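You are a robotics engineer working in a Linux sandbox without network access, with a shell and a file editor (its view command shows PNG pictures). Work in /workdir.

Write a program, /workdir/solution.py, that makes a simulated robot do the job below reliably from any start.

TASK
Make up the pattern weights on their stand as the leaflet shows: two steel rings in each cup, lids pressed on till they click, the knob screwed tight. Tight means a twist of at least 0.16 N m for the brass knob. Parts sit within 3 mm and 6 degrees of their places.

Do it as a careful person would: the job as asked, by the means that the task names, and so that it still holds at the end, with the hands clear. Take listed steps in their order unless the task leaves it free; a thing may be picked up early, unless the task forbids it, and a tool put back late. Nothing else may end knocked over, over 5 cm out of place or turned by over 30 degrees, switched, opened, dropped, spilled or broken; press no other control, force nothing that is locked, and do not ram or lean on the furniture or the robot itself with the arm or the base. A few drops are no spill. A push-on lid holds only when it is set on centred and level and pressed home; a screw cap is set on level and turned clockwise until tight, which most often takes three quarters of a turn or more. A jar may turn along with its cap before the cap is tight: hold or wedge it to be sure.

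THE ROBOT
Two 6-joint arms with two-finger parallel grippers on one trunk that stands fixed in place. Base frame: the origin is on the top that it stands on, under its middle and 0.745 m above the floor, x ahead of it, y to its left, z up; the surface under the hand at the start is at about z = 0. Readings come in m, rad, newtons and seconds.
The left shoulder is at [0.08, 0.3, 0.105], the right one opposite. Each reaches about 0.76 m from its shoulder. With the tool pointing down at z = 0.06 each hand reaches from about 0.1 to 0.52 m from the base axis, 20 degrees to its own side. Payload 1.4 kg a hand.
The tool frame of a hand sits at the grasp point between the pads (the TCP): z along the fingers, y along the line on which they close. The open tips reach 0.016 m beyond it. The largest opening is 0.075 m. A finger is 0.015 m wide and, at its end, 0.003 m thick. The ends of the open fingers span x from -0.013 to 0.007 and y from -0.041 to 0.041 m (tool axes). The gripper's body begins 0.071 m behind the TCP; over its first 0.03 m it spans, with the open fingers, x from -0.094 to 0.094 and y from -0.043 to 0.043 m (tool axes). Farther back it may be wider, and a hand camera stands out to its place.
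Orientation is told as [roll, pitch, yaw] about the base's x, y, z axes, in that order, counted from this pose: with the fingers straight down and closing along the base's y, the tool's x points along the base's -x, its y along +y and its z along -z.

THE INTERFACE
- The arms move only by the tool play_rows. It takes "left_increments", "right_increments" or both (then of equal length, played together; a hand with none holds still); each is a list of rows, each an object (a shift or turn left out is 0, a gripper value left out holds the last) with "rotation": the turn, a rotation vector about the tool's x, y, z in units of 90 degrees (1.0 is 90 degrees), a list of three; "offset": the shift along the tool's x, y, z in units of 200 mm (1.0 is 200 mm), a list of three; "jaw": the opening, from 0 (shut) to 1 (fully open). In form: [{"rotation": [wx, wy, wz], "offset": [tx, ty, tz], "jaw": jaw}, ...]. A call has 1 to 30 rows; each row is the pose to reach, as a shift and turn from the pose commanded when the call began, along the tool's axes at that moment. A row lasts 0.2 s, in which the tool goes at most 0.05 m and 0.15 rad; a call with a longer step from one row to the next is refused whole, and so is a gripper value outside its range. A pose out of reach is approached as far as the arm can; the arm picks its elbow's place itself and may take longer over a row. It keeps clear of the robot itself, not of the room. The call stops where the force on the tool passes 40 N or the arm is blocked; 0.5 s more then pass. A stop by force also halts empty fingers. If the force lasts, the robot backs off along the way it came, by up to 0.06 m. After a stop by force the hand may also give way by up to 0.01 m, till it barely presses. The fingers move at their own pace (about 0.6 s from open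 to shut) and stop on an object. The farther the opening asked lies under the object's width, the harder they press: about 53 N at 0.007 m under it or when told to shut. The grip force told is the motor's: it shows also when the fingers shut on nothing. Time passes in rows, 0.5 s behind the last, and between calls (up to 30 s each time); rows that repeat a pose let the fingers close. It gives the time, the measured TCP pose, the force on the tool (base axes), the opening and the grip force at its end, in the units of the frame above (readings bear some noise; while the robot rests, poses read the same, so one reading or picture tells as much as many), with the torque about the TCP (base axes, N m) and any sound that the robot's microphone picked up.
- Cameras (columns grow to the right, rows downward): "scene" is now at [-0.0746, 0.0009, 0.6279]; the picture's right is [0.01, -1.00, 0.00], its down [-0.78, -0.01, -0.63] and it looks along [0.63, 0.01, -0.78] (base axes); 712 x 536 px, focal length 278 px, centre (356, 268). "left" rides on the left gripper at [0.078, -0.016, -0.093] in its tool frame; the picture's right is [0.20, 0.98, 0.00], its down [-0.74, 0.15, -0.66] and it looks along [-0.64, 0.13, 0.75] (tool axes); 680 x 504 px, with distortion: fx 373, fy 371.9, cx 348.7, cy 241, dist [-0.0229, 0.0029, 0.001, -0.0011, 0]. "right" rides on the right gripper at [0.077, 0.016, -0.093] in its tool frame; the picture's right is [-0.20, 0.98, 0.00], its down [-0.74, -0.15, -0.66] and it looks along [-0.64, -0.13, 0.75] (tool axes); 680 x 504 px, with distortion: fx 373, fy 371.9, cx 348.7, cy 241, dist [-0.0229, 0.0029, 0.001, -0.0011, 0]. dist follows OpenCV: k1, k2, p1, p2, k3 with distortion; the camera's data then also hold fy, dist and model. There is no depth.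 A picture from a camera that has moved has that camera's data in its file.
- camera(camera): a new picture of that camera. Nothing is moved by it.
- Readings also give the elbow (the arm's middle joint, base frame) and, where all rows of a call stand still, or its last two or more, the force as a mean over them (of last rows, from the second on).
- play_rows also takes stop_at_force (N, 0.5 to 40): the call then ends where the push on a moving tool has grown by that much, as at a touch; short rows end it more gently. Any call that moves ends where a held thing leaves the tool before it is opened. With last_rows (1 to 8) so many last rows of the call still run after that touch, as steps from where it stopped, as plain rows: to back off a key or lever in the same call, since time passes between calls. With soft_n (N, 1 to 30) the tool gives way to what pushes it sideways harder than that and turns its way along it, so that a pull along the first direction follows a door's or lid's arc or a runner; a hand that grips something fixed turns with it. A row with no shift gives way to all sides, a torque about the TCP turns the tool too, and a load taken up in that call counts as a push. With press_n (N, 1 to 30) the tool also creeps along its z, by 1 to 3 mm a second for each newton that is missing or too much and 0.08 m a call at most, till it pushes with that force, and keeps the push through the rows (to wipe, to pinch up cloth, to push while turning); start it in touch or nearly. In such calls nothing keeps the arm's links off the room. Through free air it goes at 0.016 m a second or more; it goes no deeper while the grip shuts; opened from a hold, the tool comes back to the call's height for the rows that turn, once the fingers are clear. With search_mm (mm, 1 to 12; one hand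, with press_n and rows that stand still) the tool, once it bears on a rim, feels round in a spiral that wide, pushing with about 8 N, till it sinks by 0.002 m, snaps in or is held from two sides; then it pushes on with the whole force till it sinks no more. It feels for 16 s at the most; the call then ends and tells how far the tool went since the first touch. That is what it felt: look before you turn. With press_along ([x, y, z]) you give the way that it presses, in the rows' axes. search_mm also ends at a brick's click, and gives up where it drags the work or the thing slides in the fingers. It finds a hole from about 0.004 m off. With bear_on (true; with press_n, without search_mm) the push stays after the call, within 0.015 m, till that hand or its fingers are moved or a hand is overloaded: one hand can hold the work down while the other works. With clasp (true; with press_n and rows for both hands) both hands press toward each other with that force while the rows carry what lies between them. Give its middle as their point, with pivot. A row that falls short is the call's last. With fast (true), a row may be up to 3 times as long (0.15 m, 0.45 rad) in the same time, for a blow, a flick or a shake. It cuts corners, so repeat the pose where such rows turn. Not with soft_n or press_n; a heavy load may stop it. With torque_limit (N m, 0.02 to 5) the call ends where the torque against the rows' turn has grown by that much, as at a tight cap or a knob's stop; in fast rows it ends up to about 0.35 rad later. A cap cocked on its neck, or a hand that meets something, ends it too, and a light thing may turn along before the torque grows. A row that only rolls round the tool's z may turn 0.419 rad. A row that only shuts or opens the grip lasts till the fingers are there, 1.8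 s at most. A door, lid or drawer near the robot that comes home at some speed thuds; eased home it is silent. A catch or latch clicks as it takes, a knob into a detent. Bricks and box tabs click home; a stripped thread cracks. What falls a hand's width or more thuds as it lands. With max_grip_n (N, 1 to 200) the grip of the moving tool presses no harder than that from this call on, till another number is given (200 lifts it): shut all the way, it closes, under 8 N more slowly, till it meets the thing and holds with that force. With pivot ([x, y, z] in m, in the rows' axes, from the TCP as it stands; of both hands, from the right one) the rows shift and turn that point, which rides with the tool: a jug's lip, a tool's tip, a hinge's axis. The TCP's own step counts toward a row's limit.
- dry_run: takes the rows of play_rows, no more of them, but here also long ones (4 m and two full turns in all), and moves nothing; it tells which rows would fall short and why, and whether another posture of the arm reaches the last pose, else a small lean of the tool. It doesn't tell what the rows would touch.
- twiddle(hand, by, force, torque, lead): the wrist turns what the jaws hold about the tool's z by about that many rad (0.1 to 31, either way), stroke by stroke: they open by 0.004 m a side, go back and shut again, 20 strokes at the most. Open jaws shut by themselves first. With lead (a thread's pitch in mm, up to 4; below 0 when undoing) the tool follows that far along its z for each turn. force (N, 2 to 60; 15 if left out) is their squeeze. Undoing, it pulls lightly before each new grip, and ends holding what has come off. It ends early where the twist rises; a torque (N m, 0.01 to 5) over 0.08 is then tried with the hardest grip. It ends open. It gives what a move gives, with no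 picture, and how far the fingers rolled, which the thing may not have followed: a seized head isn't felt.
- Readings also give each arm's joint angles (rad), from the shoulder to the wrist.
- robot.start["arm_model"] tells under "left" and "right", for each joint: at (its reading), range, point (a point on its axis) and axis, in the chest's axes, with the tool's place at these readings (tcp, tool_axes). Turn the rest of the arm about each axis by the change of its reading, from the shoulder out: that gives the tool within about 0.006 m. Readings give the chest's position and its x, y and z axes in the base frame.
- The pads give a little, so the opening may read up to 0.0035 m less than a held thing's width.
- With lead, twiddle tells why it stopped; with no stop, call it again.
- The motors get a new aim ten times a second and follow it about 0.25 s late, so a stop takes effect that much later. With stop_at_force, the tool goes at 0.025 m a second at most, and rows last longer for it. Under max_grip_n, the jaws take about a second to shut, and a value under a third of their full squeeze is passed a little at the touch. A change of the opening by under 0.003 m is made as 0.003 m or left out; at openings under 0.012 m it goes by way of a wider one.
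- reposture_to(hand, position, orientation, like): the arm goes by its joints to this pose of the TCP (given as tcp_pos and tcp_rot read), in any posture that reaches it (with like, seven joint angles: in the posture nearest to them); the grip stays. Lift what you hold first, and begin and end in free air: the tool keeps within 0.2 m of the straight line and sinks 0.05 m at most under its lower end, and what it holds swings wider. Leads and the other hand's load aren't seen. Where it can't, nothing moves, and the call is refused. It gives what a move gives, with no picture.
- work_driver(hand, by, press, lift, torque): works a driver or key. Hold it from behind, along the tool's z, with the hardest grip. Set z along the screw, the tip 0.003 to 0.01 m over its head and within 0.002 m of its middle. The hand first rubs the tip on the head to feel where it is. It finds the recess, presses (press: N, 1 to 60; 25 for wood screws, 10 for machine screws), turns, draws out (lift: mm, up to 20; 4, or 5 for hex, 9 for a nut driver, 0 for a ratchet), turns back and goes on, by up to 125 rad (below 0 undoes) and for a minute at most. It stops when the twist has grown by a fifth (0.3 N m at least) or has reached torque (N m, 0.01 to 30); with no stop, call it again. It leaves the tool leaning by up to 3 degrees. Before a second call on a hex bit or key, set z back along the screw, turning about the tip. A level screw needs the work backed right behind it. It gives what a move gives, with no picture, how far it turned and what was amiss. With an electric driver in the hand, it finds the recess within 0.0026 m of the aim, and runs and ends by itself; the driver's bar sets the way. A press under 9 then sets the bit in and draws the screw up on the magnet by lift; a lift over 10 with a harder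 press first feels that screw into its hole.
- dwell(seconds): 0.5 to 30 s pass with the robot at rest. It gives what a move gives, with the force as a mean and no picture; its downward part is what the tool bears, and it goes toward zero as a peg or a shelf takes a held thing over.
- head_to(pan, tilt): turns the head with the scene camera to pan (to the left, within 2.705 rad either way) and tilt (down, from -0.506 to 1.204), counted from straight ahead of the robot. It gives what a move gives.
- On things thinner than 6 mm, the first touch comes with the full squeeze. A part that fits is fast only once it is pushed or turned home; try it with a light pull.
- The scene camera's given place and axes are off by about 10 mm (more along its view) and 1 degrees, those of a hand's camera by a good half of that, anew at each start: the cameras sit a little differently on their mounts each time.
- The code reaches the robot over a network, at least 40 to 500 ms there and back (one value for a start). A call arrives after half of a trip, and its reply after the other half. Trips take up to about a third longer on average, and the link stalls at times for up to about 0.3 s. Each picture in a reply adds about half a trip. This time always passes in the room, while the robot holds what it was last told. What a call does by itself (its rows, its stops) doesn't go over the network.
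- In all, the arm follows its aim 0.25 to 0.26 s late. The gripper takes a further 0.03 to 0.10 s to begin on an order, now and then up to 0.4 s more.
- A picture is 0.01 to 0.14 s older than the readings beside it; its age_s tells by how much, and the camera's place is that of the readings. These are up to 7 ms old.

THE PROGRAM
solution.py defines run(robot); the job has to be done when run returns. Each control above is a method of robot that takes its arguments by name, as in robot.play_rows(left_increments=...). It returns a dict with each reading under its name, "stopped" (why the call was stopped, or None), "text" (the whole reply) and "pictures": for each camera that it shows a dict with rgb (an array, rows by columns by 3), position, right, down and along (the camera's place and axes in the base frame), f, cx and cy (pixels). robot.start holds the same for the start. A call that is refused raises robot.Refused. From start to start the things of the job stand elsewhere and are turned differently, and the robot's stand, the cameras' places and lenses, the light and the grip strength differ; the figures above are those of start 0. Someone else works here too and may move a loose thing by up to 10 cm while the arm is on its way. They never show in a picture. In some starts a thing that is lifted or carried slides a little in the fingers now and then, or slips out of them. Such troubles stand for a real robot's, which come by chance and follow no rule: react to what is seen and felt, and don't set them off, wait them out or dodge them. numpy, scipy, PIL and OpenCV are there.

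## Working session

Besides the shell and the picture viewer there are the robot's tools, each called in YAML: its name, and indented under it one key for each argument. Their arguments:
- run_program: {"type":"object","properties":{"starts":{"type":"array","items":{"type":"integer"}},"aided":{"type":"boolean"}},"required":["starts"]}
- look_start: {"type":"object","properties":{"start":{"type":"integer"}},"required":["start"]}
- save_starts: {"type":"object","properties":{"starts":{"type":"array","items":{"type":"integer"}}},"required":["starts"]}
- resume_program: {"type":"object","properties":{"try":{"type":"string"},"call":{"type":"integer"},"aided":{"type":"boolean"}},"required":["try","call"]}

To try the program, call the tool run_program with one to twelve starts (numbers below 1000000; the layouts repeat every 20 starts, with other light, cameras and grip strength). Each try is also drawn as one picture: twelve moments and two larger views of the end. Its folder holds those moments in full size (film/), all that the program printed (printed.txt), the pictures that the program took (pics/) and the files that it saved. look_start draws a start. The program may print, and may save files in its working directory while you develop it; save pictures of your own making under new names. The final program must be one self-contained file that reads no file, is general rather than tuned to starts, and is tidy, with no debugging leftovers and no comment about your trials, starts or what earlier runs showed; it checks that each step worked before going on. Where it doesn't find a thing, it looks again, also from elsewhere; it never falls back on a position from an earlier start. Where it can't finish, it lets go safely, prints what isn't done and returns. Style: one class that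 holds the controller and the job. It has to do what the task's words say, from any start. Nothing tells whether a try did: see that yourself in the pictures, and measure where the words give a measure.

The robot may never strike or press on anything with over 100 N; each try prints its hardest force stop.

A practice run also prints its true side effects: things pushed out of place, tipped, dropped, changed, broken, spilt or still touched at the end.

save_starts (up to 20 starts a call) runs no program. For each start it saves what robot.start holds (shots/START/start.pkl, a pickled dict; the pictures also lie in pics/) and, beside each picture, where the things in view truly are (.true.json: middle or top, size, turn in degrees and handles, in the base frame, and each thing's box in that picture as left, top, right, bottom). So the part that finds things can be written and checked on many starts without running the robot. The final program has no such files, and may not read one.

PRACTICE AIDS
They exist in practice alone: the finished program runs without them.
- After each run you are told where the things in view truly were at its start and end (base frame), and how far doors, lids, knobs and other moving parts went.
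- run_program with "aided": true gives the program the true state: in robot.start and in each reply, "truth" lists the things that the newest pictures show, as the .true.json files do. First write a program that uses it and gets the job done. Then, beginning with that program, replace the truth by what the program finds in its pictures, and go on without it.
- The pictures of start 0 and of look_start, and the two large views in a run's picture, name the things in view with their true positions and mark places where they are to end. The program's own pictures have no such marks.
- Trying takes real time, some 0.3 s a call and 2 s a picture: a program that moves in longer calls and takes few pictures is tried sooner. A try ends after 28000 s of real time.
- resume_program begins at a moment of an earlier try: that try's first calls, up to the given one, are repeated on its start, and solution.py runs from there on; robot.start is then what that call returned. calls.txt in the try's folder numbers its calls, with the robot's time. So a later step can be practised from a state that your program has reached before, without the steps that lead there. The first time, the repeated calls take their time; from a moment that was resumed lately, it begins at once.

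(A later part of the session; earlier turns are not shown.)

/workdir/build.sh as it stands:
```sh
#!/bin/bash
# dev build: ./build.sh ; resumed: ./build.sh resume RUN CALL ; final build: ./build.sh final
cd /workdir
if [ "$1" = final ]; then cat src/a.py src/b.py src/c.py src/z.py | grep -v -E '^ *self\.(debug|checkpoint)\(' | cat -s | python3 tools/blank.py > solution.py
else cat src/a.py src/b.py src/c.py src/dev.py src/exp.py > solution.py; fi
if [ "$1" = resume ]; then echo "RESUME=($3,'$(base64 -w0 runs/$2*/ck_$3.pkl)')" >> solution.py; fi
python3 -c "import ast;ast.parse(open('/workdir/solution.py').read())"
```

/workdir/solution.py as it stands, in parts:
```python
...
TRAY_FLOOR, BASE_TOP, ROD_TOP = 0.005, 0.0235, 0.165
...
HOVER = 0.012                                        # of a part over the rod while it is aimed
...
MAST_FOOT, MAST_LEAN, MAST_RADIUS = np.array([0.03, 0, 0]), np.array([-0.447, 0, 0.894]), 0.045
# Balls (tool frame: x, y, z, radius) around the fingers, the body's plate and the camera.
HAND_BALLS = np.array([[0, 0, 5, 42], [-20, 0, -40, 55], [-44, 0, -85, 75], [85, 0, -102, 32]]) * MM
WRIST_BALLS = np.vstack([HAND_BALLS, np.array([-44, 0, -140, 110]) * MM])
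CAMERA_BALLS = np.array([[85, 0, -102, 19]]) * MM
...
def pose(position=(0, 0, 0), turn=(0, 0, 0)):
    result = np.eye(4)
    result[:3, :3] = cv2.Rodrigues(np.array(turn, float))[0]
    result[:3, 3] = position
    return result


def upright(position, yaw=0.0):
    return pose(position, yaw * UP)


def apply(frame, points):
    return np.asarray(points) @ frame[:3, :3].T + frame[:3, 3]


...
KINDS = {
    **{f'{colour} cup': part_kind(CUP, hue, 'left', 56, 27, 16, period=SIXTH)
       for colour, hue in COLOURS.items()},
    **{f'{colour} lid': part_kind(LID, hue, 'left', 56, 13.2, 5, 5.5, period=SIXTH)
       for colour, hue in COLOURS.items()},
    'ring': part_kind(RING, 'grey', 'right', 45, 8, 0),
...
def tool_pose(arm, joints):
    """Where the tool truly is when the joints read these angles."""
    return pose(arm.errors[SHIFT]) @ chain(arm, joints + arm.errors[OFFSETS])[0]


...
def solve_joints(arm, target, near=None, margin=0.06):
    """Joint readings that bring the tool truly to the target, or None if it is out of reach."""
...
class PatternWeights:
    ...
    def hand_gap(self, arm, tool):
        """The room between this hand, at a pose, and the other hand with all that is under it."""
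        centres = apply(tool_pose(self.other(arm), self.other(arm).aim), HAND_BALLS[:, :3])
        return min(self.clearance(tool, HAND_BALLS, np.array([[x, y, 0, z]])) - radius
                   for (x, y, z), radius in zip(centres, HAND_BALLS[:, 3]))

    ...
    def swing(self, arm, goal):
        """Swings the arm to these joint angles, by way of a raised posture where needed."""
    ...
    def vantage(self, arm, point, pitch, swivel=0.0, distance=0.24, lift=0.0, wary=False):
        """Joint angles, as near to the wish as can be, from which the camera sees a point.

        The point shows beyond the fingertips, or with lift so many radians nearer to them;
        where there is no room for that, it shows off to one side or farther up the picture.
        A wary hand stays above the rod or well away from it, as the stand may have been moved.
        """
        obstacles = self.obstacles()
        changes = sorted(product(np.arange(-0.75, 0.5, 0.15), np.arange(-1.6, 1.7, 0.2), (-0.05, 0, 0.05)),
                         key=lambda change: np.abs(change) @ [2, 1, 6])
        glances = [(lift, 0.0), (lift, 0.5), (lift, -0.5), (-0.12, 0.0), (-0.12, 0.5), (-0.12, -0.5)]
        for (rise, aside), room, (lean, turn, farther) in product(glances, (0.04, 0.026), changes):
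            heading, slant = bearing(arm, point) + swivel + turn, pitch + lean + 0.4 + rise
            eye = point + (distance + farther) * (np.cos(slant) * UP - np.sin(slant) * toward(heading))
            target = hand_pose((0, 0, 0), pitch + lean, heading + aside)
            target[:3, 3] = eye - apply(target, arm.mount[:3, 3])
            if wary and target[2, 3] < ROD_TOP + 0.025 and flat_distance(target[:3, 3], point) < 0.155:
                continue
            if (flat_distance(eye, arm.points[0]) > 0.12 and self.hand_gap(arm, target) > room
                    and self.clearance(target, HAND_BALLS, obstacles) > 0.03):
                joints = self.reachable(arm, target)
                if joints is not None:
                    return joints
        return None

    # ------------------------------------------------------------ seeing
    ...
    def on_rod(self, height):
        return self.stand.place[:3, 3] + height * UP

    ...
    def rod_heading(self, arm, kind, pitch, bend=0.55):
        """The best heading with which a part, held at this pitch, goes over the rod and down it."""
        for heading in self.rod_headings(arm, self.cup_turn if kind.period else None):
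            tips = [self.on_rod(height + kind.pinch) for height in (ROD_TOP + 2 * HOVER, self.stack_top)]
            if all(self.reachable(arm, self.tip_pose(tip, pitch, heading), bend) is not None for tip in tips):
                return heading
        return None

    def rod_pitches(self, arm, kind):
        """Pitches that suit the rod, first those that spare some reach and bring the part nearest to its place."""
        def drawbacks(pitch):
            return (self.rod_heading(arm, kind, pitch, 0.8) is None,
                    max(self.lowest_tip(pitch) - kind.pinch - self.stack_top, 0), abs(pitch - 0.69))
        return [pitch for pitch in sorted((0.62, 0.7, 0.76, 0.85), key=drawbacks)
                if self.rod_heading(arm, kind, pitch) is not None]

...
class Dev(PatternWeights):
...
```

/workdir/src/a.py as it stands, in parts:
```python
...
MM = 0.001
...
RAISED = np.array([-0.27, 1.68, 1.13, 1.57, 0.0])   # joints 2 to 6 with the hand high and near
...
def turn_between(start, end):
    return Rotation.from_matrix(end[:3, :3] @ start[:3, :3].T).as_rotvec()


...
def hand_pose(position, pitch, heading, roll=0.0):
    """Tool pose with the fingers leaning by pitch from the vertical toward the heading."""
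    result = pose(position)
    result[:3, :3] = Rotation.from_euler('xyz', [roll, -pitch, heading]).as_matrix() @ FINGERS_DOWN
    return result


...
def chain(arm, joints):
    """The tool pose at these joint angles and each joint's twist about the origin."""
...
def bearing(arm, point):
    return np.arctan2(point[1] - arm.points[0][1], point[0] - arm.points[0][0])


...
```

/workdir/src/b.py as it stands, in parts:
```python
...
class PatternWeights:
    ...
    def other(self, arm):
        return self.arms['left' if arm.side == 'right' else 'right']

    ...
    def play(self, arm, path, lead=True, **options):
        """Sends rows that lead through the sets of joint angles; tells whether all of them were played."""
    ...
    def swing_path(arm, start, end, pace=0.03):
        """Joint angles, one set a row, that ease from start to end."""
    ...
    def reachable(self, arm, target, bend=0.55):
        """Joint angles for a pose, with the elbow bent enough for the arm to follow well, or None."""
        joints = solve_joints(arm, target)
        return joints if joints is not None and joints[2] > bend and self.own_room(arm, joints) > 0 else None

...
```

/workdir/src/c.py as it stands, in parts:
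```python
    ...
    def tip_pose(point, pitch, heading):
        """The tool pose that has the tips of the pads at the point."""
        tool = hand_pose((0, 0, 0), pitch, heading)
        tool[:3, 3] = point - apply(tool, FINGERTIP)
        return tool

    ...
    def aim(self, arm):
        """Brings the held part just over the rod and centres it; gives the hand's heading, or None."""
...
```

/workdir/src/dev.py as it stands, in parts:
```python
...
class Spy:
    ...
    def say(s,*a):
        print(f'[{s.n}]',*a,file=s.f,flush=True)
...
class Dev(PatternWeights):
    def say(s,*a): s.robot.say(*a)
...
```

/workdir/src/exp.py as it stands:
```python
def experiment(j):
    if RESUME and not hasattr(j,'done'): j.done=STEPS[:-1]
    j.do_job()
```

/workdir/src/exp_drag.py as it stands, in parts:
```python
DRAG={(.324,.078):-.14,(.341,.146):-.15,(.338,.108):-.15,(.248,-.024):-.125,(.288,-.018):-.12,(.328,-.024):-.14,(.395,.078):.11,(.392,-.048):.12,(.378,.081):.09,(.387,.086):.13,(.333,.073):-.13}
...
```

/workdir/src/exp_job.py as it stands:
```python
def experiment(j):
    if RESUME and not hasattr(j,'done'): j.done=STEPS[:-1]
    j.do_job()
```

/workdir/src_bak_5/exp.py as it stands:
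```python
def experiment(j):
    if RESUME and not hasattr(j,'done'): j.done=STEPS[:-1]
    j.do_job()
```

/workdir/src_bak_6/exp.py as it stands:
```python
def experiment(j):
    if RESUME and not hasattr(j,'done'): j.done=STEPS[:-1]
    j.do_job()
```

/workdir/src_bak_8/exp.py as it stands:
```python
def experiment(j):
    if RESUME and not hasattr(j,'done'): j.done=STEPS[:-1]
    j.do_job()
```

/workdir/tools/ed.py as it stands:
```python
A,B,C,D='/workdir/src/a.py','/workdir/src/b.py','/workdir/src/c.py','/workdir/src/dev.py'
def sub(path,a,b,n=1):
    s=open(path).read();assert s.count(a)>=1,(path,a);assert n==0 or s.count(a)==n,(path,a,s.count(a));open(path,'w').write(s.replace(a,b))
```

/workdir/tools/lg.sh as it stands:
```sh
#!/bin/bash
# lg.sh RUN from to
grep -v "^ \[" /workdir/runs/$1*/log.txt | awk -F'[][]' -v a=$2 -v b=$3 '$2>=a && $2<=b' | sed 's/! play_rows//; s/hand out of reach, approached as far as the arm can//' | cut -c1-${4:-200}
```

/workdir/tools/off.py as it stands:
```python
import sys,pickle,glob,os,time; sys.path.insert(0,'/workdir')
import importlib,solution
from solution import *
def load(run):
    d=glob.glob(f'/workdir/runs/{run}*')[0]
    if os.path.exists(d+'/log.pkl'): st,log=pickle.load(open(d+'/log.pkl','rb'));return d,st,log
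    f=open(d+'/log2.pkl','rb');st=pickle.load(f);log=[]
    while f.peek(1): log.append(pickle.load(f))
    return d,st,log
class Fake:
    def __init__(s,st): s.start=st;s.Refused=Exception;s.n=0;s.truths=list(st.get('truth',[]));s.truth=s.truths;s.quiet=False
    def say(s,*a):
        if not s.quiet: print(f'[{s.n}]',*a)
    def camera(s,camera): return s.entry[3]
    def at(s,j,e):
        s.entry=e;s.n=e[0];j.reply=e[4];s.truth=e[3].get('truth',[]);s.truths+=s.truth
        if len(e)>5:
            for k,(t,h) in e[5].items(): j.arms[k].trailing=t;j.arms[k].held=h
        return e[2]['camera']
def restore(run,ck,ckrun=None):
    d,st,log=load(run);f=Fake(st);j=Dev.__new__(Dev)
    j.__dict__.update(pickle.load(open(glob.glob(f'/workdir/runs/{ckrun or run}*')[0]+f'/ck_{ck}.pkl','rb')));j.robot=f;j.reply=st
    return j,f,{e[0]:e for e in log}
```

View /workdir/runs/066_start163/film.png

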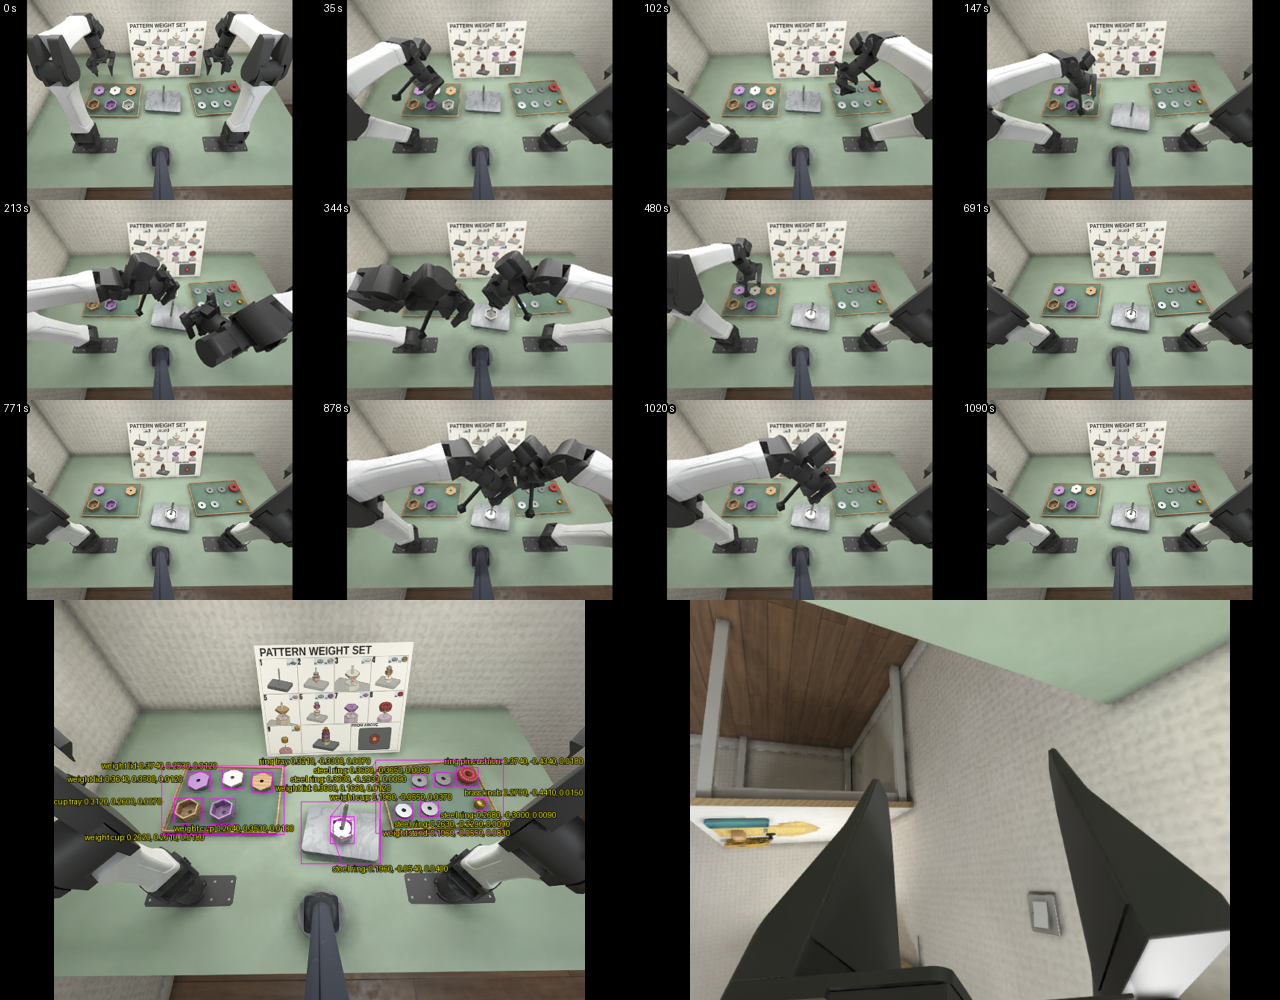

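```bash
cd /workdir; ls tools; cat tools/feas.py | head -60; python3 - <<'E'
import sys;sys.path.insert(0,'tools')
from off import *
j,f,log=restore('066_start163',168)
a=j.arms['right'];np.set_printoptions(precision=3)
print(a.zero);print(a.points);print(a.axes);print(a.tool);print(a.limits)
E
grep -l -E "other arm|leant" runs/0[456]*/log.txt
```

```text
__pycache__
base.py
blank.py
body.py
cal1.py
cal2.py
cal3.py
col.py
crop.py
ed.py
ends.py
err.py
err2.py
err3.py
fallen.py
feas.py
feas2.py
feas3.py
fing.py
geo.py
kin.py
lag.py
lg.sh
mont.py
off.py
ov.py
showfit.py
shp.py
shp2.py
slips.py
sum.py
t1.py
t2.py
tile.py
unused.py
vis.py
import pickle,sys
import numpy as np
sys.path.insert(0,'/workdir')
import solution as S
from solution import *
def make(ck):
    j=S.Dev.__new__(S.Dev);j.__dict__.update(pickle.load(open(ck,'rb')));j.things=[];j.failed_presses=[];j.debug=lambda *a:None
    return j
def check(j,x,y,yaw):
    j.stand.place=upright([x,y,0],yaw);out=[]
    for a in j.arms.values(): a.aim=np.r_[-0.9,RAISED]
    j.stack_top=BASE_TOP
    for a in j.arms.values():
        for p,s in ((.35,0),(.5,.6),(.5,-.6)):
            if j.vantage(a,j.on_rod(.04),p,s,.33,.2,wary=True) is None: out.append('vs'+a.side[0])
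    for name,top in (('white cup',BASE_TOP),('ring',.05),('white lid',.05),('purple lid',.12),('pincushion',.127),('knob',.152)):
        j.stack_top=top;k=KINDS[name];a=j.arms[k.side];p=j.rod_pitches(a,k)
        if not p:
            a=j.other(a);p=j.rod_pitches(a,k);out.append(('swap:' if p else 'NONE:')+name)
            if not p: continue
        h=j.rod_heading(a,k,p[0]);a.aim=solve_joints(a,j.tip_pose(j.on_rod(ROD_TOP+2*HOVER+k.pinch),p[0],h))
        if j.vantage(j.other(a),j.on_rod(.155),.6,0,.28,.15,wary=True) is None: out.append('watch:'+name)
        if name=='knob':
            r=[np.ptp(j.stroke_range(a,partial(j.tip_pose,j.on_rod(KNOB_PINCH),q)) or 0) for q in (.7,.85,1.)]
            if max(r)<1: out.append('stroke%.1f'%max(r))
        a.aim=np.r_[-0.9,RAISED]
        if j.vantage(a,j.on_rod(top+.015),.4,0,.22,-.08) is None: out.append('insp:'+name)
    for h,top in ((.058,.05),(.093,.085),(.127,.12)):
        j.stack_top=top
        try:
            a,p,hd=j.plan_press(h)
            q=j.reachable(a,j.tip_pose(j.on_rod(h),p,hd));aim=j.pushing(a,q,PUSH)
            c=max(0.17-j.camera_room(a,aim),0.1*(aim[3]+0.1-a.limits[3,1]),0)
            if h<.06 or c>0: out.append('press%d:%s%.2f/%.1f/c%.0f'%(h*1e3,a.side[0],p,hd-bearing(a,j.on_rod(0)),c*1e3))
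        except RuntimeError: out.append('NOPRESS%d'%(h*1e3))
    return out
if __name__=='__main__':
    j=make('/workdir/runs/054_start106/ck_53.pkl')
    for x in map(float,sys.argv[1].split(',')):
        for y in map(float,sys.argv[2].split(',')):
            for yaw in (-1.57,-1.3): print(x,y,yaw,*check(j,x,y,yaw),flush=True)
[0.008 0.454 1.284 1.426 1.562 0.014]
[[ 0.06  -0.3    0.064]
 [ 0.08  -0.3    0.105]
 [ 0.196 -0.299  0.342]
 [ 0.447 -0.297  0.361]
 [ 0.485 -0.297  0.286]
 [ 0.445 -0.297  0.251]]
[[ 0.     0.     1.   ]
 [-0.008  1.     0.   ]
 [-0.008  1.     0.   ]
 [-0.008  1.     0.   ]
 [-1.    -0.008  0.022]
 [-0.022  0.008 -1.   ]]
[[-1.     0.007 -0.022  0.398]
 [ 0.006  1.     0.008 -0.295]
 [ 0.022  0.008 -1.     0.121]
 [ 0.     0.     0.     1.   ]]
[[-2.583  3.019]
 [-1.536  2.059]
 [ 0.035  3.054]
 [-1.536  1.536]
 [ 0.035  3.107]
 [-2.059  2.059]]
runs/054_start106/log.txt
runs/057_start22/log.txt
runs/057_start26/log.txt
runs/066_start163/log.txt
```

```bash
cd /workdir; ls runs/066_start163/film; grep -h -E "other arm|leant" runs/05[4-9]*/log.txt runs/06[0-5]*/log.txt | cut -c1-250 | head; grep -h "out of reach\|as far as\|short by" runs/066_start164/log.txt | cut -c1-300
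```

```text
00_0s.png
01_35s.png
02_102s.png
03_147s.png
04_213s.png
05_344s.png
06_480s.png
07_691s.png
08_771s.png
09_878s.png
10_1020s.png
11_1090s.png
[218]   ! play_rows {} None ["left hand out of reach, approached as far as the arm can: row 4 (row 4: the arm would meet the robot's body; short by 0.005 m and 0.0 rad)", 'the left forearm leant on something, up to 4 N']
[526]   ! play_rows {} None ['left hand out of reach, approached as far as the arm can: row 4 (row 4: the arm would meet the other arm; short by 0.011 m and 0.017 rad)', 'the left forearm leant on something, up to 5 N']
[527]   ! play_rows {} None ['right hand out of reach, approached as far as the arm can: row 3 (row 3: the arm would meet the other arm; short by 0.007 m and 0.035 rad)', 'the right forearm leant on something, up to 4 N']
[530]   ! play_rows {} None ['right hand out of reach, approached as far as the arm can: row 3 (row 3: the arm would meet the other arm; short by 0.005 m and 0.035 rad)']
[532]   ! play_rows {} None ['left hand out of reach, approached as far as the arm can: row 1 (row 1: the arm would meet the other arm; short by 0.004 m and 0.017 rad)']
[254]   ! play_rows {} stopped in row 27 (right hand): the force on the tool passed its limit at 40 N (the readings are from after the stop) (hand on the other arm); the commanded pose is now the measured one []
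[572]   ! play_rows {} None ["right hand out of reach, approached as far as the arm can: row 1 (row 1: the arm can't take that pose from this posture; short by 0.0 m and 0.052 rad)"]
```

```bash
cd /workdir; grep -n -E "other arm|leant" runs/054_start106/log.txt runs/057_start22/log.txt runs/057_start26/log.txt | cut -c1-140; tools/lg.sh 057_start22 520 535 200 | head -20;  tools/lg.sh 057_start26 250 258 200 | head; python3 - <<'E'
import cv2,numpy as np
ims=[cv2.imread(f'/workdir/runs/066_start163/film/{n}.png') for n in ('00_0s','04_213s','05_344s','09_878s')]
print(ims[0].shape)
cv2.imwrite('/workdir/my/t.png',np.vstack([np.hstack(ims[:2]),np.hstack(ims[2:])]))
E
```

```text
runs/054_start106/log.txt:141:[218]   ! play_rows {} None ["left hand out of reach, approached as far as the arm can: row 4 (row 4: the arm 
runs/057_start22/log.txt:292:[526]   ! play_rows {} None ['left hand out of reach, approached as far as the arm can: row 4 (row 4: the arm w
runs/057_start22/log.txt:294:[527]   ! play_rows {} None ['right hand out of reach, approached as far as the arm can: row 3 (row 3: the arm 
runs/057_start22/log.txt:299:[530]   ! play_rows {} None ['right hand out of reach, approached as far as the arm can: row 3 (row 3: the arm 
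runs/057_start22/log.txt:302:[532]   ! play_rows {} None ['left hand out of reach, approached as far as the arm can: row 1 (row 1: the arm w
runs/057_start26/log.txt:171:[254]   ! play_rows {} stopped in row 27 (right hand): the force on the tool passed its limit at 40 N (the read
[520]   grip lag (fwd,left,up) [-1.  -0.7  0.8] tip z 6.1 [-0.5, -0.4, 2.8]
[523]    {} None ["left : row 1 (row 1: the arm would meet the robot's body; short by 0.007 m and 0.035 rad)"]
[523]   ~play left 34 from [177.2 -28.3 169.5 113.9 161.    5.4] to [-90. -27. 168. 113. 157.   0.] off [267.4  -1.5   1.6   1.1   5.4   7.2]
[526]    {} None ['left : row 4 (row 4: the arm would meet the other arm; short by 0.011 m and 0.017 rad)', 'the left forearm leant on something, up to 5 N']
[526]   ~play left 18 from [172.  -28.7 169.6 115.  160.7   3.9] to [  2.3 -34.6 168.4 144.9 106.9 -98.1] off [141.6   4.3   1.9 -26.1  41.3  83.9]
[527]    {} None ['right : row 3 (row 3: the arm would meet the other arm; short by 0.007 m and 0.035 rad)', 'the right forearm leant on something, up to 4 N']
[527]   settle 1 [ 4.7 -1.   5.5]
[529]   view right q 0.96/108 0.72/82 d [ 6.4  0.5 13.3] stand [-0.9  0.7  3.2] tilt 0.7
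[529]   view left q 0.31/13 0.88/57 d [ 0.4 -0.8 15.3] stand [ 3.4 -1.2  2.5] tilt 0.6
[529]   aim [ 4.8 -2.2 14.6] bias [-0.3  1.8  3. ] in_hand [ 6.1  0.4 17. ] true [('stand', 201, 88, 83, -71.0, 0)] [('ring', 207, 88, 183, -11.0, 2)]
[530]    {} None ['right : row 3 (row 3: the arm would meet the other arm; short by 0.005 m and 0.035 rad)']
[530]   settle 1 [ 4.3 -2.2  2.4]
[530]    MOUNT FAILED None 0.0428 [('stand', 201, 88, 83, -71.0, 0), ('cup', 201, 87, 37, 170.0, 0), ('ring', 200, 87, 40, -55.0, 0), ('lid', 201, 87, 52, -130.0, 0), ('ring', 201, 88, 67, -51.0, 0), 
[532]    {} None ['left : row 1 (row 1: the arm would meet the other arm; short by 0.004 m and 0.017 rad)']
[532]   ~play left 32 from [143.9 -29.8 169.9 117.8 149.6 -11.9] to [-90. -27. 168. 113. 157.   0.] off [233.   -3.3   1.8   6.4  -8.9 -14.1]
[250]   grip lag (fwd,left,up) [-1.3 -0.1 -1.7] tip z 9.4 [-0.2, -0.3, 0.1]
[254]    {} stopped in row 27 (right hand): the force on the tool passed its limit at 40 N (the readings are from after the stop) (hand on the other arm); the commanded pose is now the measured one []
[254]   ~play right 29 from [-84.2 -27.6 168.8 113.  158.5   1.5] to [224.1 -58.6 212.9 115.4 235.9  78.7] off [-34.6  -2.6  -1.7  14.9  12.5   6.7]
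[255]   ~play left 21 from [129.2 -15.7 172.7  95.6 153.5  10. ] to [129.2 -16.4 177.   92.1 153.5  10. ] off [ 10.8  -3.4  -0.3   7.7 -25.2 -11.6]
[256]   ~play left 20 from [129.2 -16.4 177.   92.1 153.5  10. ] to [129.2 -16.4 177.   92.1 153.5  10. ] off [  5.4  -0.9   0.4   3.4 -12.4  -5.4]
[257]   ~play left 20 from [129.2 -16.4 177.   92.1 153.5  10. ] to [129.2 -16.4 177.   92.1 153.5  10. ] off [ 2.6 -0.1 -0.2  1.4 -6.3 -2.2]
[257]   settle 3 [-18.1  -1.8  -0.4]
(400, 640, 3)
```

View /workdir/my/t.png

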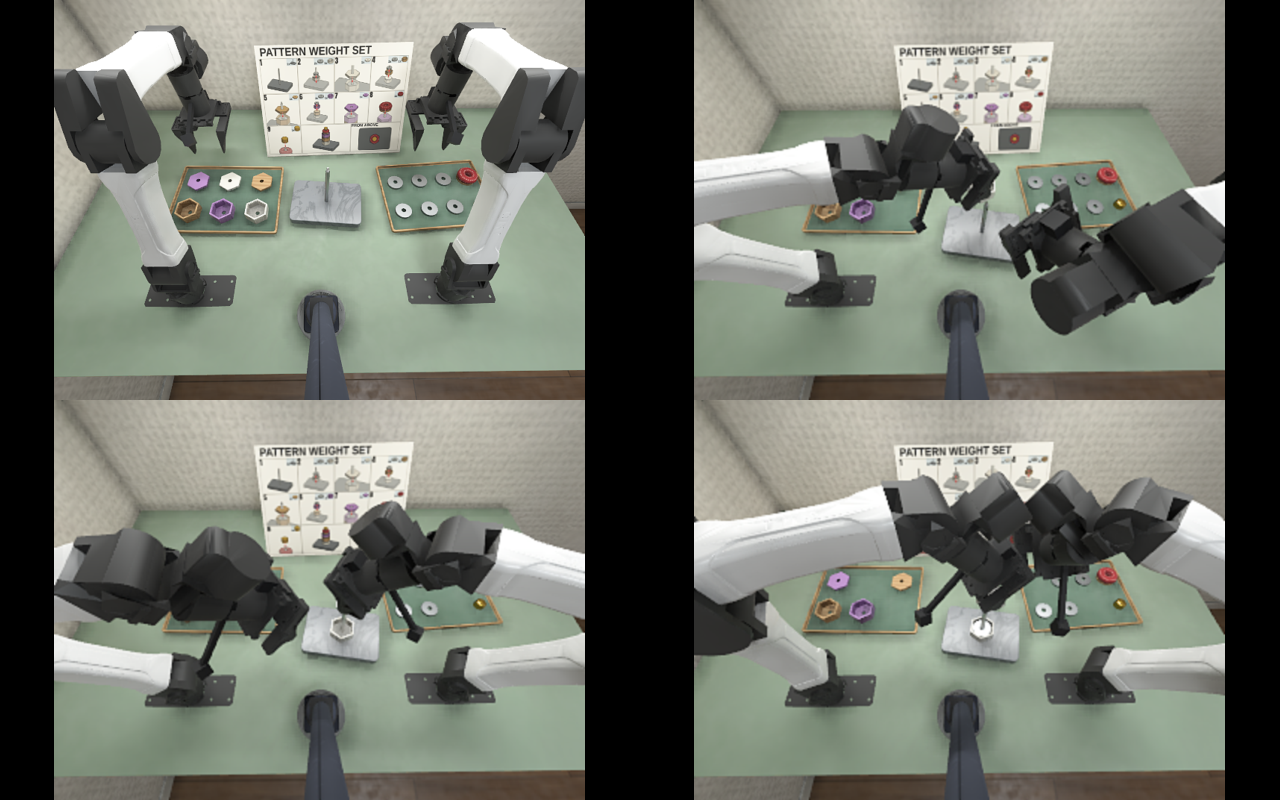

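```bash
cd /workdir; cat > src/exp_probe.py <<'E'
def experiment(j):
    for a in j.arms.values():
        j.play(a,j.swing_path(a,a.aim,np.r_[a.aim[0],RAISED]))
    for a in j.arms.values():
        j.play(a,j.swing_path(a,a.aim,np.r_[0.,RAISED]),lead=False)
    rng=np.random.default_rng(int(j.reply['time']*1e3)%9973);out=[]
    def rows(a,path):
        inv=np.linalg.inv(a.command)
        return [{'offset':(s[:3,3]/.2).tolist(),'rotation':(turn_between(np.eye(4),s)/(np.pi/2)).tolist()} for s in (inv@chain(a,q)[0] for q in path)]
    while len(out)<260:
        h=j.arms[rng.choice(['left','right'])];w=j.other(h)
        rod=np.array([rng.uniform(.18,.42),rng.uniform(-.16,.2),rng.uniform(.06,.2)])
        q=j.reachable(h,j.tip_pose(rod,rng.uniform(.6,.9),bearing(h,rod)+rng.uniform(-.6,.6)))
        if q is None: continue
        p=rod+[rng.uniform(-.1,.1),rng.uniform(-.05,.05),0];p[2]=rng.uniform(.12,.26)
        g=j.reachable(w,hand_pose(p,rng.uniform(.1,1.1),bearing(w,p)+rng.uniform(-1.2,1.2)))
        if g is None: continue
        s=g.copy();s[0]=max(g[0]-1.1,-.3)
        if rng.random()<.3: g=g.copy();g[0]+=.3
        hp=list(np.linspace(h.aim,q,7)[1:])+[q]*24;wp=list(np.linspace(w.aim,s,7)[1:])+list(np.linspace(s,g,25)[1:])
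        try: r=j.robot.dry_run(**{h.side+'_increments':rows(h,hp),w.side+'_increments':rows(w,wp)})
        except j.robot.Refused as e: j.say('refused',e);out.append(None);continue
        out.append((h.side,hp,wp,r['text']))
        if len(out)<6: j.say(r['text'][:900])
    pickle.dump((j.arms,out),open('probe.pkl','wb'))
E
cp src/exp_probe.py src/exp.py; ./build.sh
```

```text
(no output)
```

run_program:
  starts: [0]
  aided: true

```text
start 0: the program ran to its end; ended at 27 s after 264 calls; force stops 0; side effects: none; picture: runs/067_start0/film.png
truly, at the start (base frame, m): weight stand middle [0.395, 0.078, 0.083], turned -102.0 degrees; weight cup middle [0.3, 0.301, 0.018], turned -101.0 degrees; steel ring middle [0.324, -0.131, 0.009], turned -91.0 degrees; steel ring middle [0.419, -0.133, 0.009], turned -91.0 degrees; weight cup middle [0.333, 0.482, 0.018], turned -101.0 degrees; steel ring middle [0.323, -0.203, 0.009], turned -91.0 degrees; steel ring middle [0.418, -0.205, 0.009], turned -91.0 degrees; weight cup middle [0.316, 0.391, 0.018], turned -101.0 degrees; steel ring middle [0.322, -0.275, 0.009], turned -91.0 degrees; steel ring middle [0.417, -0.277, 0.009], turned -91.0 degrees; ring pincushion middle [0.415, -0.346, 0.018], turned -91.0 degrees; weight lid middle [0.415, 0.373, 0.012], turned -101.0 degrees; weight lid middle [0.398, 0.282, 0.012], turned -101.0 degrees; weight lid middle [0.431, 0.463, 0.012], turned -101.0 degrees; brass knob middle [0.32, -0.344, 0.015], turned -91.0 degrees; ring tray middle [0.372, -0.237, 0.007], turned -91.0 degrees
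truly, at the end (base frame, m): weight stand middle [0.395, 0.078, 0.083], turned -102.0 degrees; weight cup middle [0.3, 0.301, 0.018], turned -101.0 degrees; steel ring middle [0.324, -0.131, 0.009], turned -91.0 degrees; steel ring middle [0.419, -0.133, 0.009], turned -91.0 degrees; weight cup middle [0.333, 0.482, 0.018], turned -101.0 degrees; steel ring middle [0.323, -0.203, 0.009], turned -91.0 degrees; steel ring middle [0.418, -0.205, 0.009], turned -91.0 degrees; weight cup middle [0.316, 0.391, 0.018], turned -101.0 degrees; steel ring middle [0.322, -0.275, 0.009], turned -91.0 degrees; steel ring middle [0.417, -0.277, 0.009], turned -91.0 degrees; ring pincushion middle [0.415, -0.346, 0.018], turned -91.0 degrees; weight lid middle [0.415, 0.373, 0.012], turned -101.0 degrees; weight lid middle [0.398, 0.282, 0.012], turned -101.0 degrees; weight lid middle [0.431, 0.463, 0.012], turned -101.0 degrees; brass knob middle [0.32, -0.344, 0.015], turned -91.0 degrees; cup tray middle [0.365, 0.382, 0.007], turned -101.0 degrees
```

```bash
cd /workdir; cut -c1-900 runs/067_start0/log.txt | head -30
```

```text
[5] right hand would fall short: row 30 (row 30: the arm would meet the other arm; short by 0.007 m and 0.017 rad; another posture of the arm reaches the last pose)
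[6] right hand would fall short: row 22, 23, 24, 25, 26, 27, 28, 29, 30 (row 22: the arm would meet the other arm; short by 0.013 m and 0.035 rad; another posture of the arm reaches the last pose)
[7] every row is in reach
[8] left hand would fall short: row 26, 27, 28, 29, 30 (row 26: the arm would meet the other arm; short by 0.013 m and 0.035 rad; another posture of the arm reaches the last pose)
[9] left hand would fall short: row 28, 29, 30 (row 28: the arm would meet the robot's body; short by 0.008 m and 0.017 rad; no clear posture reaches the last pose from here; it does with the tool turned by [-0.14, 0.279, -0.419] rad about the base axes)
[264] end 7.9 51.83701467514038
```

```bash
cd /workdir; cat > tools/probe.py <<'E'
import sys,re,pickle;sys.path.insert(0,'/workdir')
from solution import *
arms,out=pickle.load(open('/workdir/runs/067_start0/probe.pkl','rb'))
def pts(arm,joints):
    frame,points=np.eye(4),[]
    for point,axis,change in zip(arm.points,arm.axes,joints-arm.zero):
        points.append(apply(frame,point));joint=pose(turn=axis*change);joint[:3,3]=point-joint[:3,:3]@point;frame=frame@joint
    return frame@arm.tool,np.array(points)
HIT,FREE=[],[]
for o in out:
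    if not o: continue
    hs,hp,wp,text=o;h=arms[hs];w=arms['left' if hs=='right' else 'right']
    m=re.findall(r'\(row (\d+): ([^;]*); short by ([\d.]+) m',text)
    first=min([int(a) for a,_,_ in m],default=31)
    for k in range(6,first-1): FREE.append((pts(h,hp[k]),pts(w,wp[k])))
    for a,b,c in m:
        if int(a)==first and 'other arm' in b and first>7:
            k=first-1;HIT.append((pts(h,hp[k]),pts(w,wp[k]),pts(w,wp[k-1]),float(c)))
def gap(balls,a,b,col=False):
    A_,B_=balls(*a),balls(*b);d=A_[:,None,:3]-B_[None,:,:3]
    g=np.linalg.norm(d,axis=2)-A_[:,None,3]-B_[None,:,3];i=np.unravel_index(g.argmin(),g.shape)
    return g.min(),i
def old(T,P): return np.c_[apply(T,HAND_BALLS[:,:3]),HAND_BALLS[:,3]]
def new(T,P,r=(.05,.05,.05,.05,.05)):
    return np.vstack([old(T,P),np.c_[[P[5],P[4],P[3],.7*P[3]+.3*P[2],.4*P[3]+.6*P[2]],r]])
if __name__=='__main__':
    print(len(HIT),len(FREE));np.set_printoptions(precision=0)
    for name,f in (('old',old),('new',new)):
        g=np.array([gap(f,a,b)[0] for a,b,c,s in HIT])*1e3;fr=np.array([gap(f,a,b)[0] for a,b in FREE])*1e3
        print(name,'hit pct',np.percentile(g,[0,5,25,50,75,95,100]),'free pct',np.percentile(fr,[0,1,5,10,25]))
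    import collections
    D=collections.defaultdict(list)
    for a,b,c,s in HIT: g,i=gap(new,a,b);D[tuple(sorted(map(int,i)))].append(round(g*1e3+s*1e3))
    for k in sorted(D): print(k,sorted(D[k]))
E
python3 tools/probe.py
```

```text
191 4946
old hit pct [-114.  -99.  -71.  -55.  -37.   -6.   22.] free pct [-96. -75. -51. -34.   4.]
new hit pct [-114.  -99.  -71.  -55.  -38.  -10.   -2.] free pct [-96. -75. -51. -34.   4.]
(0, 2) [-82, -75, -61, -59, -57, -56, -50, -43, -40, -38, -36, -34, -30, -28, -27, -26, -24, -22, -21, -19, -19, -18, -14, -7, -1, 0, 6, 7, 16]
(0, 3) [-46, -21]
(1, 2) [-91, -69, -68, -67, -67, -62, -61, -60, -60, -58, -55, -54, -53, -52, -50, -48, -48, -47, -47, -46, -44, -42, -41, -41, -39, -38, -37, -35, -34, -31, -30, -29, -28, -27, -25, -25, -24, -20, -18, -17, -15, -12, -11, -2, -1, 0, 5]
(1, 3) [-35, -30, -13]
(2, 2) [-100, -98, -95, -95, -91, -89, -89, -87, -86, -85, -85, -84, -82, -77, -76, -75, -74, -74, -73, -73, -72, -72, -70, -69, -69, -66, -66, -65, -65, -65, -64, -64, -63, -61, -59, -59, -58, -57, -57, -55, -54, -54, -54, -54, -53, -52, -52, -52, -52, -51, -51, -50, -50, -49, -48, -47, -42, -42, -40, -40, -40, -39, -37, -37, -35, -35, -33, -32, -32, -31, -31, -30, -29, -28, -27, -27, -25, -25, -23, -23, -23, -19, -18, -13, -10]
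(2, 3) [-74, -66, -64, -49, -46, -38, -32, -29, -25, -7]
(2, 4) [-22]
(2, 5) [-37, -26, -25, -15, -12, -11, -11, -10, -2, 2, 2, 7]
(2, 6) [-5, 12]
```

```bash
cd /workdir; cat > /tmp/p2.py <<'E'
import sys;sys.path.insert(0,'/workdir/tools')
from probe import *
np.set_printoptions(precision=0)
def mk(extra):
    B=np.vstack([HAND_BALLS,np.array(extra).reshape(-1,4)*MM])
    return lambda T,P: np.c_[apply(T,B[:,:3]),B[:,3]]
R,L=arms['right'],arms['left']
fail=(pts(R,np.array([.855,-.455,1.945,1.137,2.05,.60])),pts(L,np.array([1.216,-.036,1.675,.823,1.589,.012])))
fail2=(pts(R,np.array([2.116-.181,-.586,2.116,1.353,2.599,1.157])),pts(L,np.array([1.207,-.197,1.871,.593,1.578,0])))
for name,f in (('old',old),('new',new),('w110',mk([-44,0,-140,110])),('w167/80',mk([-44,0,-167,80])),('w167/70',mk([-44,0,-167,70])),('w175/75',mk([-55,0,-175,75]))):
    g=np.array([gap(f,a,b)[0]+s for a,b,c,s in HIT])*1e3;fr=np.array([gap(f,a,b)[0] for a,b in FREE])*1e3
    print(name,'hit',np.sort(g)[-8:],'free<25: %.3f'%np.mean(fr<25),'fail',round(gap(f,*fail)[0]*1e3),round(gap(f,*fail2)[0]*1e3))
E
python3 /tmp/p2.py
```

```text
old hit [15. 16. 20. 21. 24. 27. 32. 41.] free<25: 0.335 fail -14 11
new hit [ 2.  2.  5.  6.  7.  7. 12. 16.] free<25: 0.338 fail -14 11
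w110 hit [-24. -23. -21. -20. -18. -16. -12. -11.] free<25: 0.452 fail -57 9
w167/80 hit [ 0.  3.  5.  6.  7.  7. 14. 16.] free<25: 0.353 fail -14 11
w167/70 hit [ 0.  5.  6.  7.  8. 11. 15. 16.] free<25: 0.345 fail -14 11
w175/75 hit [ 0.  3.  3.  5.  6.  7. 13. 16.] free<25: 0.346 fail -14 11
```

```bash
cd /workdir; cp src/exp_job.py src/exp.py; ./build.sh; cp solution.py /tmp/old_solution.py; python3 - <<'E'
import sys;sys.path.insert(0,'tools')
from ed import *
sub(A,'''# Balls (tool frame: x, y, z, radius) around the fingers, the body's plate and the camera.
HAND_BALLS = np.array([[0, 0, 5, 42], [-20, 0, -40, 55], [-44, 0, -85, 75], [85, 0, -102, 32]]) * MM
''','''# Balls (tool frame: x, y, z, radius) around the fingers, the body's plate, the wrist and the camera.
HAND_BALLS = np.array([[0, 0, 5, 42], [-20, 0, -40, 55], [-44, 0, -85, 75], [-44, 0, -167, 70],
                       [85, 0, -102, 32]]) * MM
''')
sub(B,'''                joints = self.reachable(arm, target)
                if joints is not None:
                    return joints
''','''                joints = self.reachable(arm, target)
                if joints is not None and all(self.hand_gap(arm, tool_pose(arm, between)) > 0.022
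                                              for between in np.linspace(arm.aim, joints, 24)):
                    return joints
''')
E
./build.sh; cat > tools/feas4.py <<'E'
import sys,pickle,time,importlib.util;sys.path.insert(0,'/workdir')
import numpy as np
import solution as N
sp=importlib.util.spec_from_file_location('old','/tmp/old_solution.py');O=importlib.util.module_from_spec(sp);sp.loader.exec_module(O)
from solution import *
def make(S,ck='/workdir/runs/066_start163/ck_50.pkl'):
    j=S.Dev.__new__(S.Dev);j.__dict__.update(pickle.load(open(ck,'rb')));j.things=[];j.debug=lambda *a:None;j.catch_up=lambda *a:True
    def play(arm,path,**k): j.path=path;arm.aim=path[-1];return True
    j.play=play;return j
J=[make(O),make(N)];PARK=np.r_[-.9,RAISED]
def check(x,y,yaw):
    out=[]
    for name,top in (('white cup',BASE_TOP),('ring',.05),('white lid',.05),('purple lid',.12),('pincushion',.127),('knob',.152)):
        res=[]
        for j in J:
            j.stand.place=upright([x,y,0],yaw);j.stack_top=top;k=KINDS[name];a=j.arms[k.side]
            for b in j.arms.values(): b.aim=PARK
            p=j.rod_pitches(a,k)
            if not p: a=j.other(a);p=j.rod_pitches(a,k)
            if not p: res.append(None);continue
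            h=j.rod_heading(a,k,p[0]);a.aim=solve_joints(a,j.tip_pose(j.on_rod(ROD_TOP+2*HOVER+k.pinch),p[0],h));w=j.other(a)
            t=time.time();g=j.vantage(w,j.on_rod(.155),.6,0,.28,.15,wary=True);t=time.time()-t
            if g is None: res.append((None,0,0,t));continue
            j.swing(w,g);n=J[1];n.arms[a.side].aim=a.aim
            gin=min(n.hand_gap(n.arms[w.side],tool_pose(w,q)) for q in j.path)
            res.append((g,gin,0,t))
        if res[0] is None: out.append(name+':NONE');continue
        (g0,i0,_,t0),(g1,i1,_,t1)=res
        if g0 is None or g1 is None or np.abs(g0-g1).max()>.01 or i1<.022:
            out.append('%s %s/%d->%s/%d%s'%(name[:1]+name.split()[-1][:1],g0 is not None and '%.1f'%g0[0],i0*1e3,g1 is not None and '%.1f'%g1[0],i1*1e3,' %.0fs'%t1 if t1>2 else ''))
    return out
if __name__=='__main__':
    for x in map(float,sys.argv[1].split(',')):
        for y in map(float,sys.argv[2].split(',')):
            for yaw in (-1.73,-1.3): print(x,y,yaw,' | '.join(check(x,y,yaw)),flush=True)
E
time python3 tools/feas4.py .17,.196,.25,.33,.4 -.14,-.055,0,.08,.16
```

```text
0.17 -0.14 -1.73 
0.17 -0.14 -1.3 
0.17 -0.055 -1.73 wc 2.3/-47->0.2/76 | wl 2.3/-47->0.2/77 | pl 2.3/-60->0.2/61
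0.17 -0.055 -1.3 wc 2.1/-44->0.2/66 | wl 2.3/-60->0.2/77 | pl 2.5/-65->0.2/60
0.17 0.0 -1.73 wc 1.6/17->0.5/75 2s | wl 1.6/19->0.5/77 3s | pl 2.2/-34->0.5/60 | pp 1.9/14->0.4/52 | kk 1.9/14->0.4/52
0.17 0.0 -1.3 wc 2.2/-34->0.5/76 2s | wl 2.2/-32->0.5/77 | pl 2.2/-42->0.5/61 | pp 1.9/14->0.4/52 | kk 1.9/14->0.4/52
0.17 0.08 -1.73 pl 1.7/27->0.8/43
0.17 0.08 -1.3 
0.17 0.16 -1.73 wc False/0->False/0 5s | rr False/0->False/0 6s | pp False/0->False/0 5s | kk False/0->False/0 5s
0.17 0.16 -1.3 wc False/0->False/0 6s | rr False/0->False/0 6s | wl False/0->False/0 5s | pl False/0->False/0 5s | pp False/0->False/0 5s | kk False/0->False/0 5s
0.196 -0.14 -1.73 
0.196 -0.14 -1.3 
0.196 -0.055 -1.73 wc 2.1/-44->0.2/76 | wl 2.1/-44->0.2/78 | pl 2.1/-57->0.2/61
0.196 -0.055 -1.3 wc 2.1/-58->0.2/74 | wl 2.1/-58->0.2/76 | pl 2.1/-66->0.2/60
0.196 0.0 -1.73 
0.196 0.0 -1.3 
0.196 0.08 -1.73 
0.196 0.08 -1.3 
0.196 0.16 -1.73 
0.196 0.16 -1.3 
0.25 -0.14 -1.73 wc 2.0/-78->-0.5/94 | wl 2.0/-78->-0.5/94 | pl 2.1/-83->-0.5/78
0.25 -0.14 -1.3 
0.25 -0.055 -1.73 wc 2.0/-37->0.1/76 2s | wl 2.0/-35->0.1/78 2s | pl 2.0/-46->0.1/61
0.25 -0.055 -1.3 wc 2.0/-52->0.1/72 | wl 2.0/-51->0.1/74 | pl 2.0/-56->0.1/58
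0.25 0.0 -1.73 
0.25 0.0 -1.3 
0.25 0.08 -1.73 
0.25 0.08 -1.3 
0.25 0.16 -1.73 
0.25 0.16 -1.3 pl 0.9/38->1.1/46
0.33 -0.14 -1.73 wc 1.6/-51->-0.2/73 | wl 1.6/-49->-0.2/74 | pl 1.6/-57->-0.2/59
0.33 -0.14 -1.3 wc 1.8/-32->-0.2/64 | wl 1.8/-32->-0.2/65 | pl 1.8/-32->-0.2/53
0.33 -0.055 -1.73 
0.33 -0.055 -1.3 
0.33 0.0 -1.73 
0.33 0.0 -1.3 
0.33 0.08 -1.73 
0.33 0.08 -1.3 
0.33 0.16 -1.73 
0.33 0.16 -1.3 
0.4 -0.14 -1.73 
0.4 -0.14 -1.3 
0.4 -0.055 -1.73 
0.4 -0.055 -1.3 
0.4 0.0 -1.73 
0.4 0.0 -1.3 
0.4 0.08 -1.73 rr 1.0/26->0.1/72 | pl 0.8/29->0.6/45 | pp 1.0/22->0.1/61 | kk 1.0/23->0.1/62
0.4 0.08 -1.3 rr 1.0/26->0.1/72 | pp 1.0/22->0.1/61 | kk 1.0/23->0.1/62
0.4 0.16 -1.73 wl 0.9/39->0.7/50 | pl 0.9/36->0.7/49
0.4 0.16 -1.3 
real	6m47.730s
user	6m35.078s
sys	0m0.154s
```

```bash
cd /workdir; cat src/exp_drag.py; python3 - <<'E'
import sys,json,glob;sys.path.insert(0,'tools')
from feas4 import *
for s in range(20):
    p=sorted(glob.glob(f'shots/{s}/pics/*scene*.true.json'))
    t=json.load(open(p[0]));t=t if isinstance(t,list) else t.get('things',t)
    st=[a for a in t if a['name']=='weight stand'][0];c=st.get('centre') or st.get('middle')
    print(s,c[:2],st['yaw'],' | '.join(check(c[0],c[1],np.radians(st['yaw']))),flush=True)
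E
```

```text
DRAG={(.324,.078):-.14,(.341,.146):-.15,(.338,.108):-.15,(.248,-.024):-.125,(.288,-.018):-.12,(.328,-.024):-.14,(.395,.078):.11,(.392,-.048):.12,(.378,.081):.09,(.387,.086):.13,(.333,.073):-.13}
def experiment(j):
    if RESUME: return j.do_job()
    j2=Dev(j.robot)
    c=[t for t in j.robot.truth if 'stand' in t['name']][0]['centre'][:2]
    dx=DRAG[min(DRAG,key=lambda k:np.hypot(k[0]-c[0],k[1]-c[1]))]
    j.calibrate()
    goal=np.array([c[0]+dx*1.05,c[1],0])-j.on_rod(0)
    done=False
    for turn,arm in product((0,.3,-.3,.6,-.6,.9,-.9),j.arms.values()):
        h=bearing(arm,j.on_rod(0))+turn
        g=j.tip_pose(j.on_rod(.062)+.003*toward(h),.92,h);e=pose(.02*UP-.06*toward(h))@g
        if not done and all(j.reachable(arm,T) is not None for T in (g,e,pose(goal)@g,pose(goal/2)@g)):
            arm.jaw=.05;j.travel(arm,e);j.line(arm,g);j.set_jaw(arm,0.,max_grip_n=45);j.line(arm,pose(goal)@g,.006);j.set_jaw(arm,.05)
            j.stand.place=pose(goal)@j.stand.place;j.leave_rod(arm,h);arm.jaw=FULL_OPENING;j.park(arm);done=True
    j.scene_view();j.say('DRAGGED',done,j.stack())
    j2.reply=j.reply;j.robot.j=j2
    for a in j2.arms.values(): j2.rest_aim(a)
    j2.do_job()
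0 [0.395, 0.078] -102.0 rr 1.0/26->0.1/72 | wl 0.8/35->0.6/48 | pl 0.8/33->0.6/48 | pp 1.0/22->0.1/61 | kk 1.0/23->0.1/62
1 [0.356, -0.032] -82.0 
2 [0.324, 0.078] -85.0 
3 [0.288, -0.018] -95.0 
4 [0.359, 0.072] -91.0 
5 [0.387, 0.086] -78.0 rr 1.1/25->0.0/73 | pp 1.1/20->0.0/62 | kk 1.1/21->0.0/63
6 [0.248, -0.024] -94.0 
7 [0.36, -0.006] -84.0 
8 [0.388, 0.019] -105.0 pl 0.7/32->0.5/47
9 [0.34, -0.034] -97.0 
10 [0.333, 0.073] -92.0 
11 [0.351, -0.041] -90.0 
12 [0.338, 0.108] -90.0 
13 [0.341, 0.146] -94.0 wl 0.9/37->0.8/49 | pl 0.9/35->0.8/48
14 [0.328, -0.024] -74.0 
15 [0.378, 0.081] -93.0 rr 1.1/25->0.0/74 | pp 1.1/19->0.0/62 | kk 1.1/21->0.0/64
16 [0.392, -0.048] -92.0 
17 [0.338, 0.038] -100.0 
18 [0.389, 0.074] -53.0 rr 1.1/27->0.1/73 | pp 1.1/22->0.1/62 | kk 1.1/23->0.1/63
19 [0.383, -0.03] -113.0 
```

```bash
cd /workdir; python3 - <<'E'
s=open('src/exp_drag.py').read()
L=s.split('\n')
L[0]="DRAG={(.288,-.018):(.196,-.055),(.248,-.024):(.16,-.04),(.328,-.024):(.245,-.07),(.34,-.034):(.25,-.05),(.351,-.041):(.26,-.06),(.324,.078):(.23,.095),(.338,.038):(.24,.03),(.341,.146):(.245,.16),(.395,.078):(.49,.07),(.392,-.048):(.485,-.06)}"
s='\n'.join(L).replace("dx=DRAG","to=DRAG").replace("goal=np.array([c[0]+dx*1.05,c[1],0])-j.on_rod(0)","goal=(np.array([*to,0])-j.on_rod(0))*1.2")
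open('src/exp_drag.py','w').write(s)
E
grep -h -A0 DRAGGED runs/057_*/log.txt | cut -c1-100; cp src/exp_drag.py src/exp.py; ./build.sh
```

```text
[57] DRAGGED True []
--
[59] DRAGGED True []
--
[59] DRAGGED True []
--
[61] DRAGGED True []
--
[57] DRAGGED True []
--
[56] DRAGGED True []
--
[53] DRAGGED True [('stand', 197, 119, 83, -64.0, 0)]
--
[60] DRAGGED True []
--
[54] DRAGGED True []
--
[54] DRAGGED True []
```

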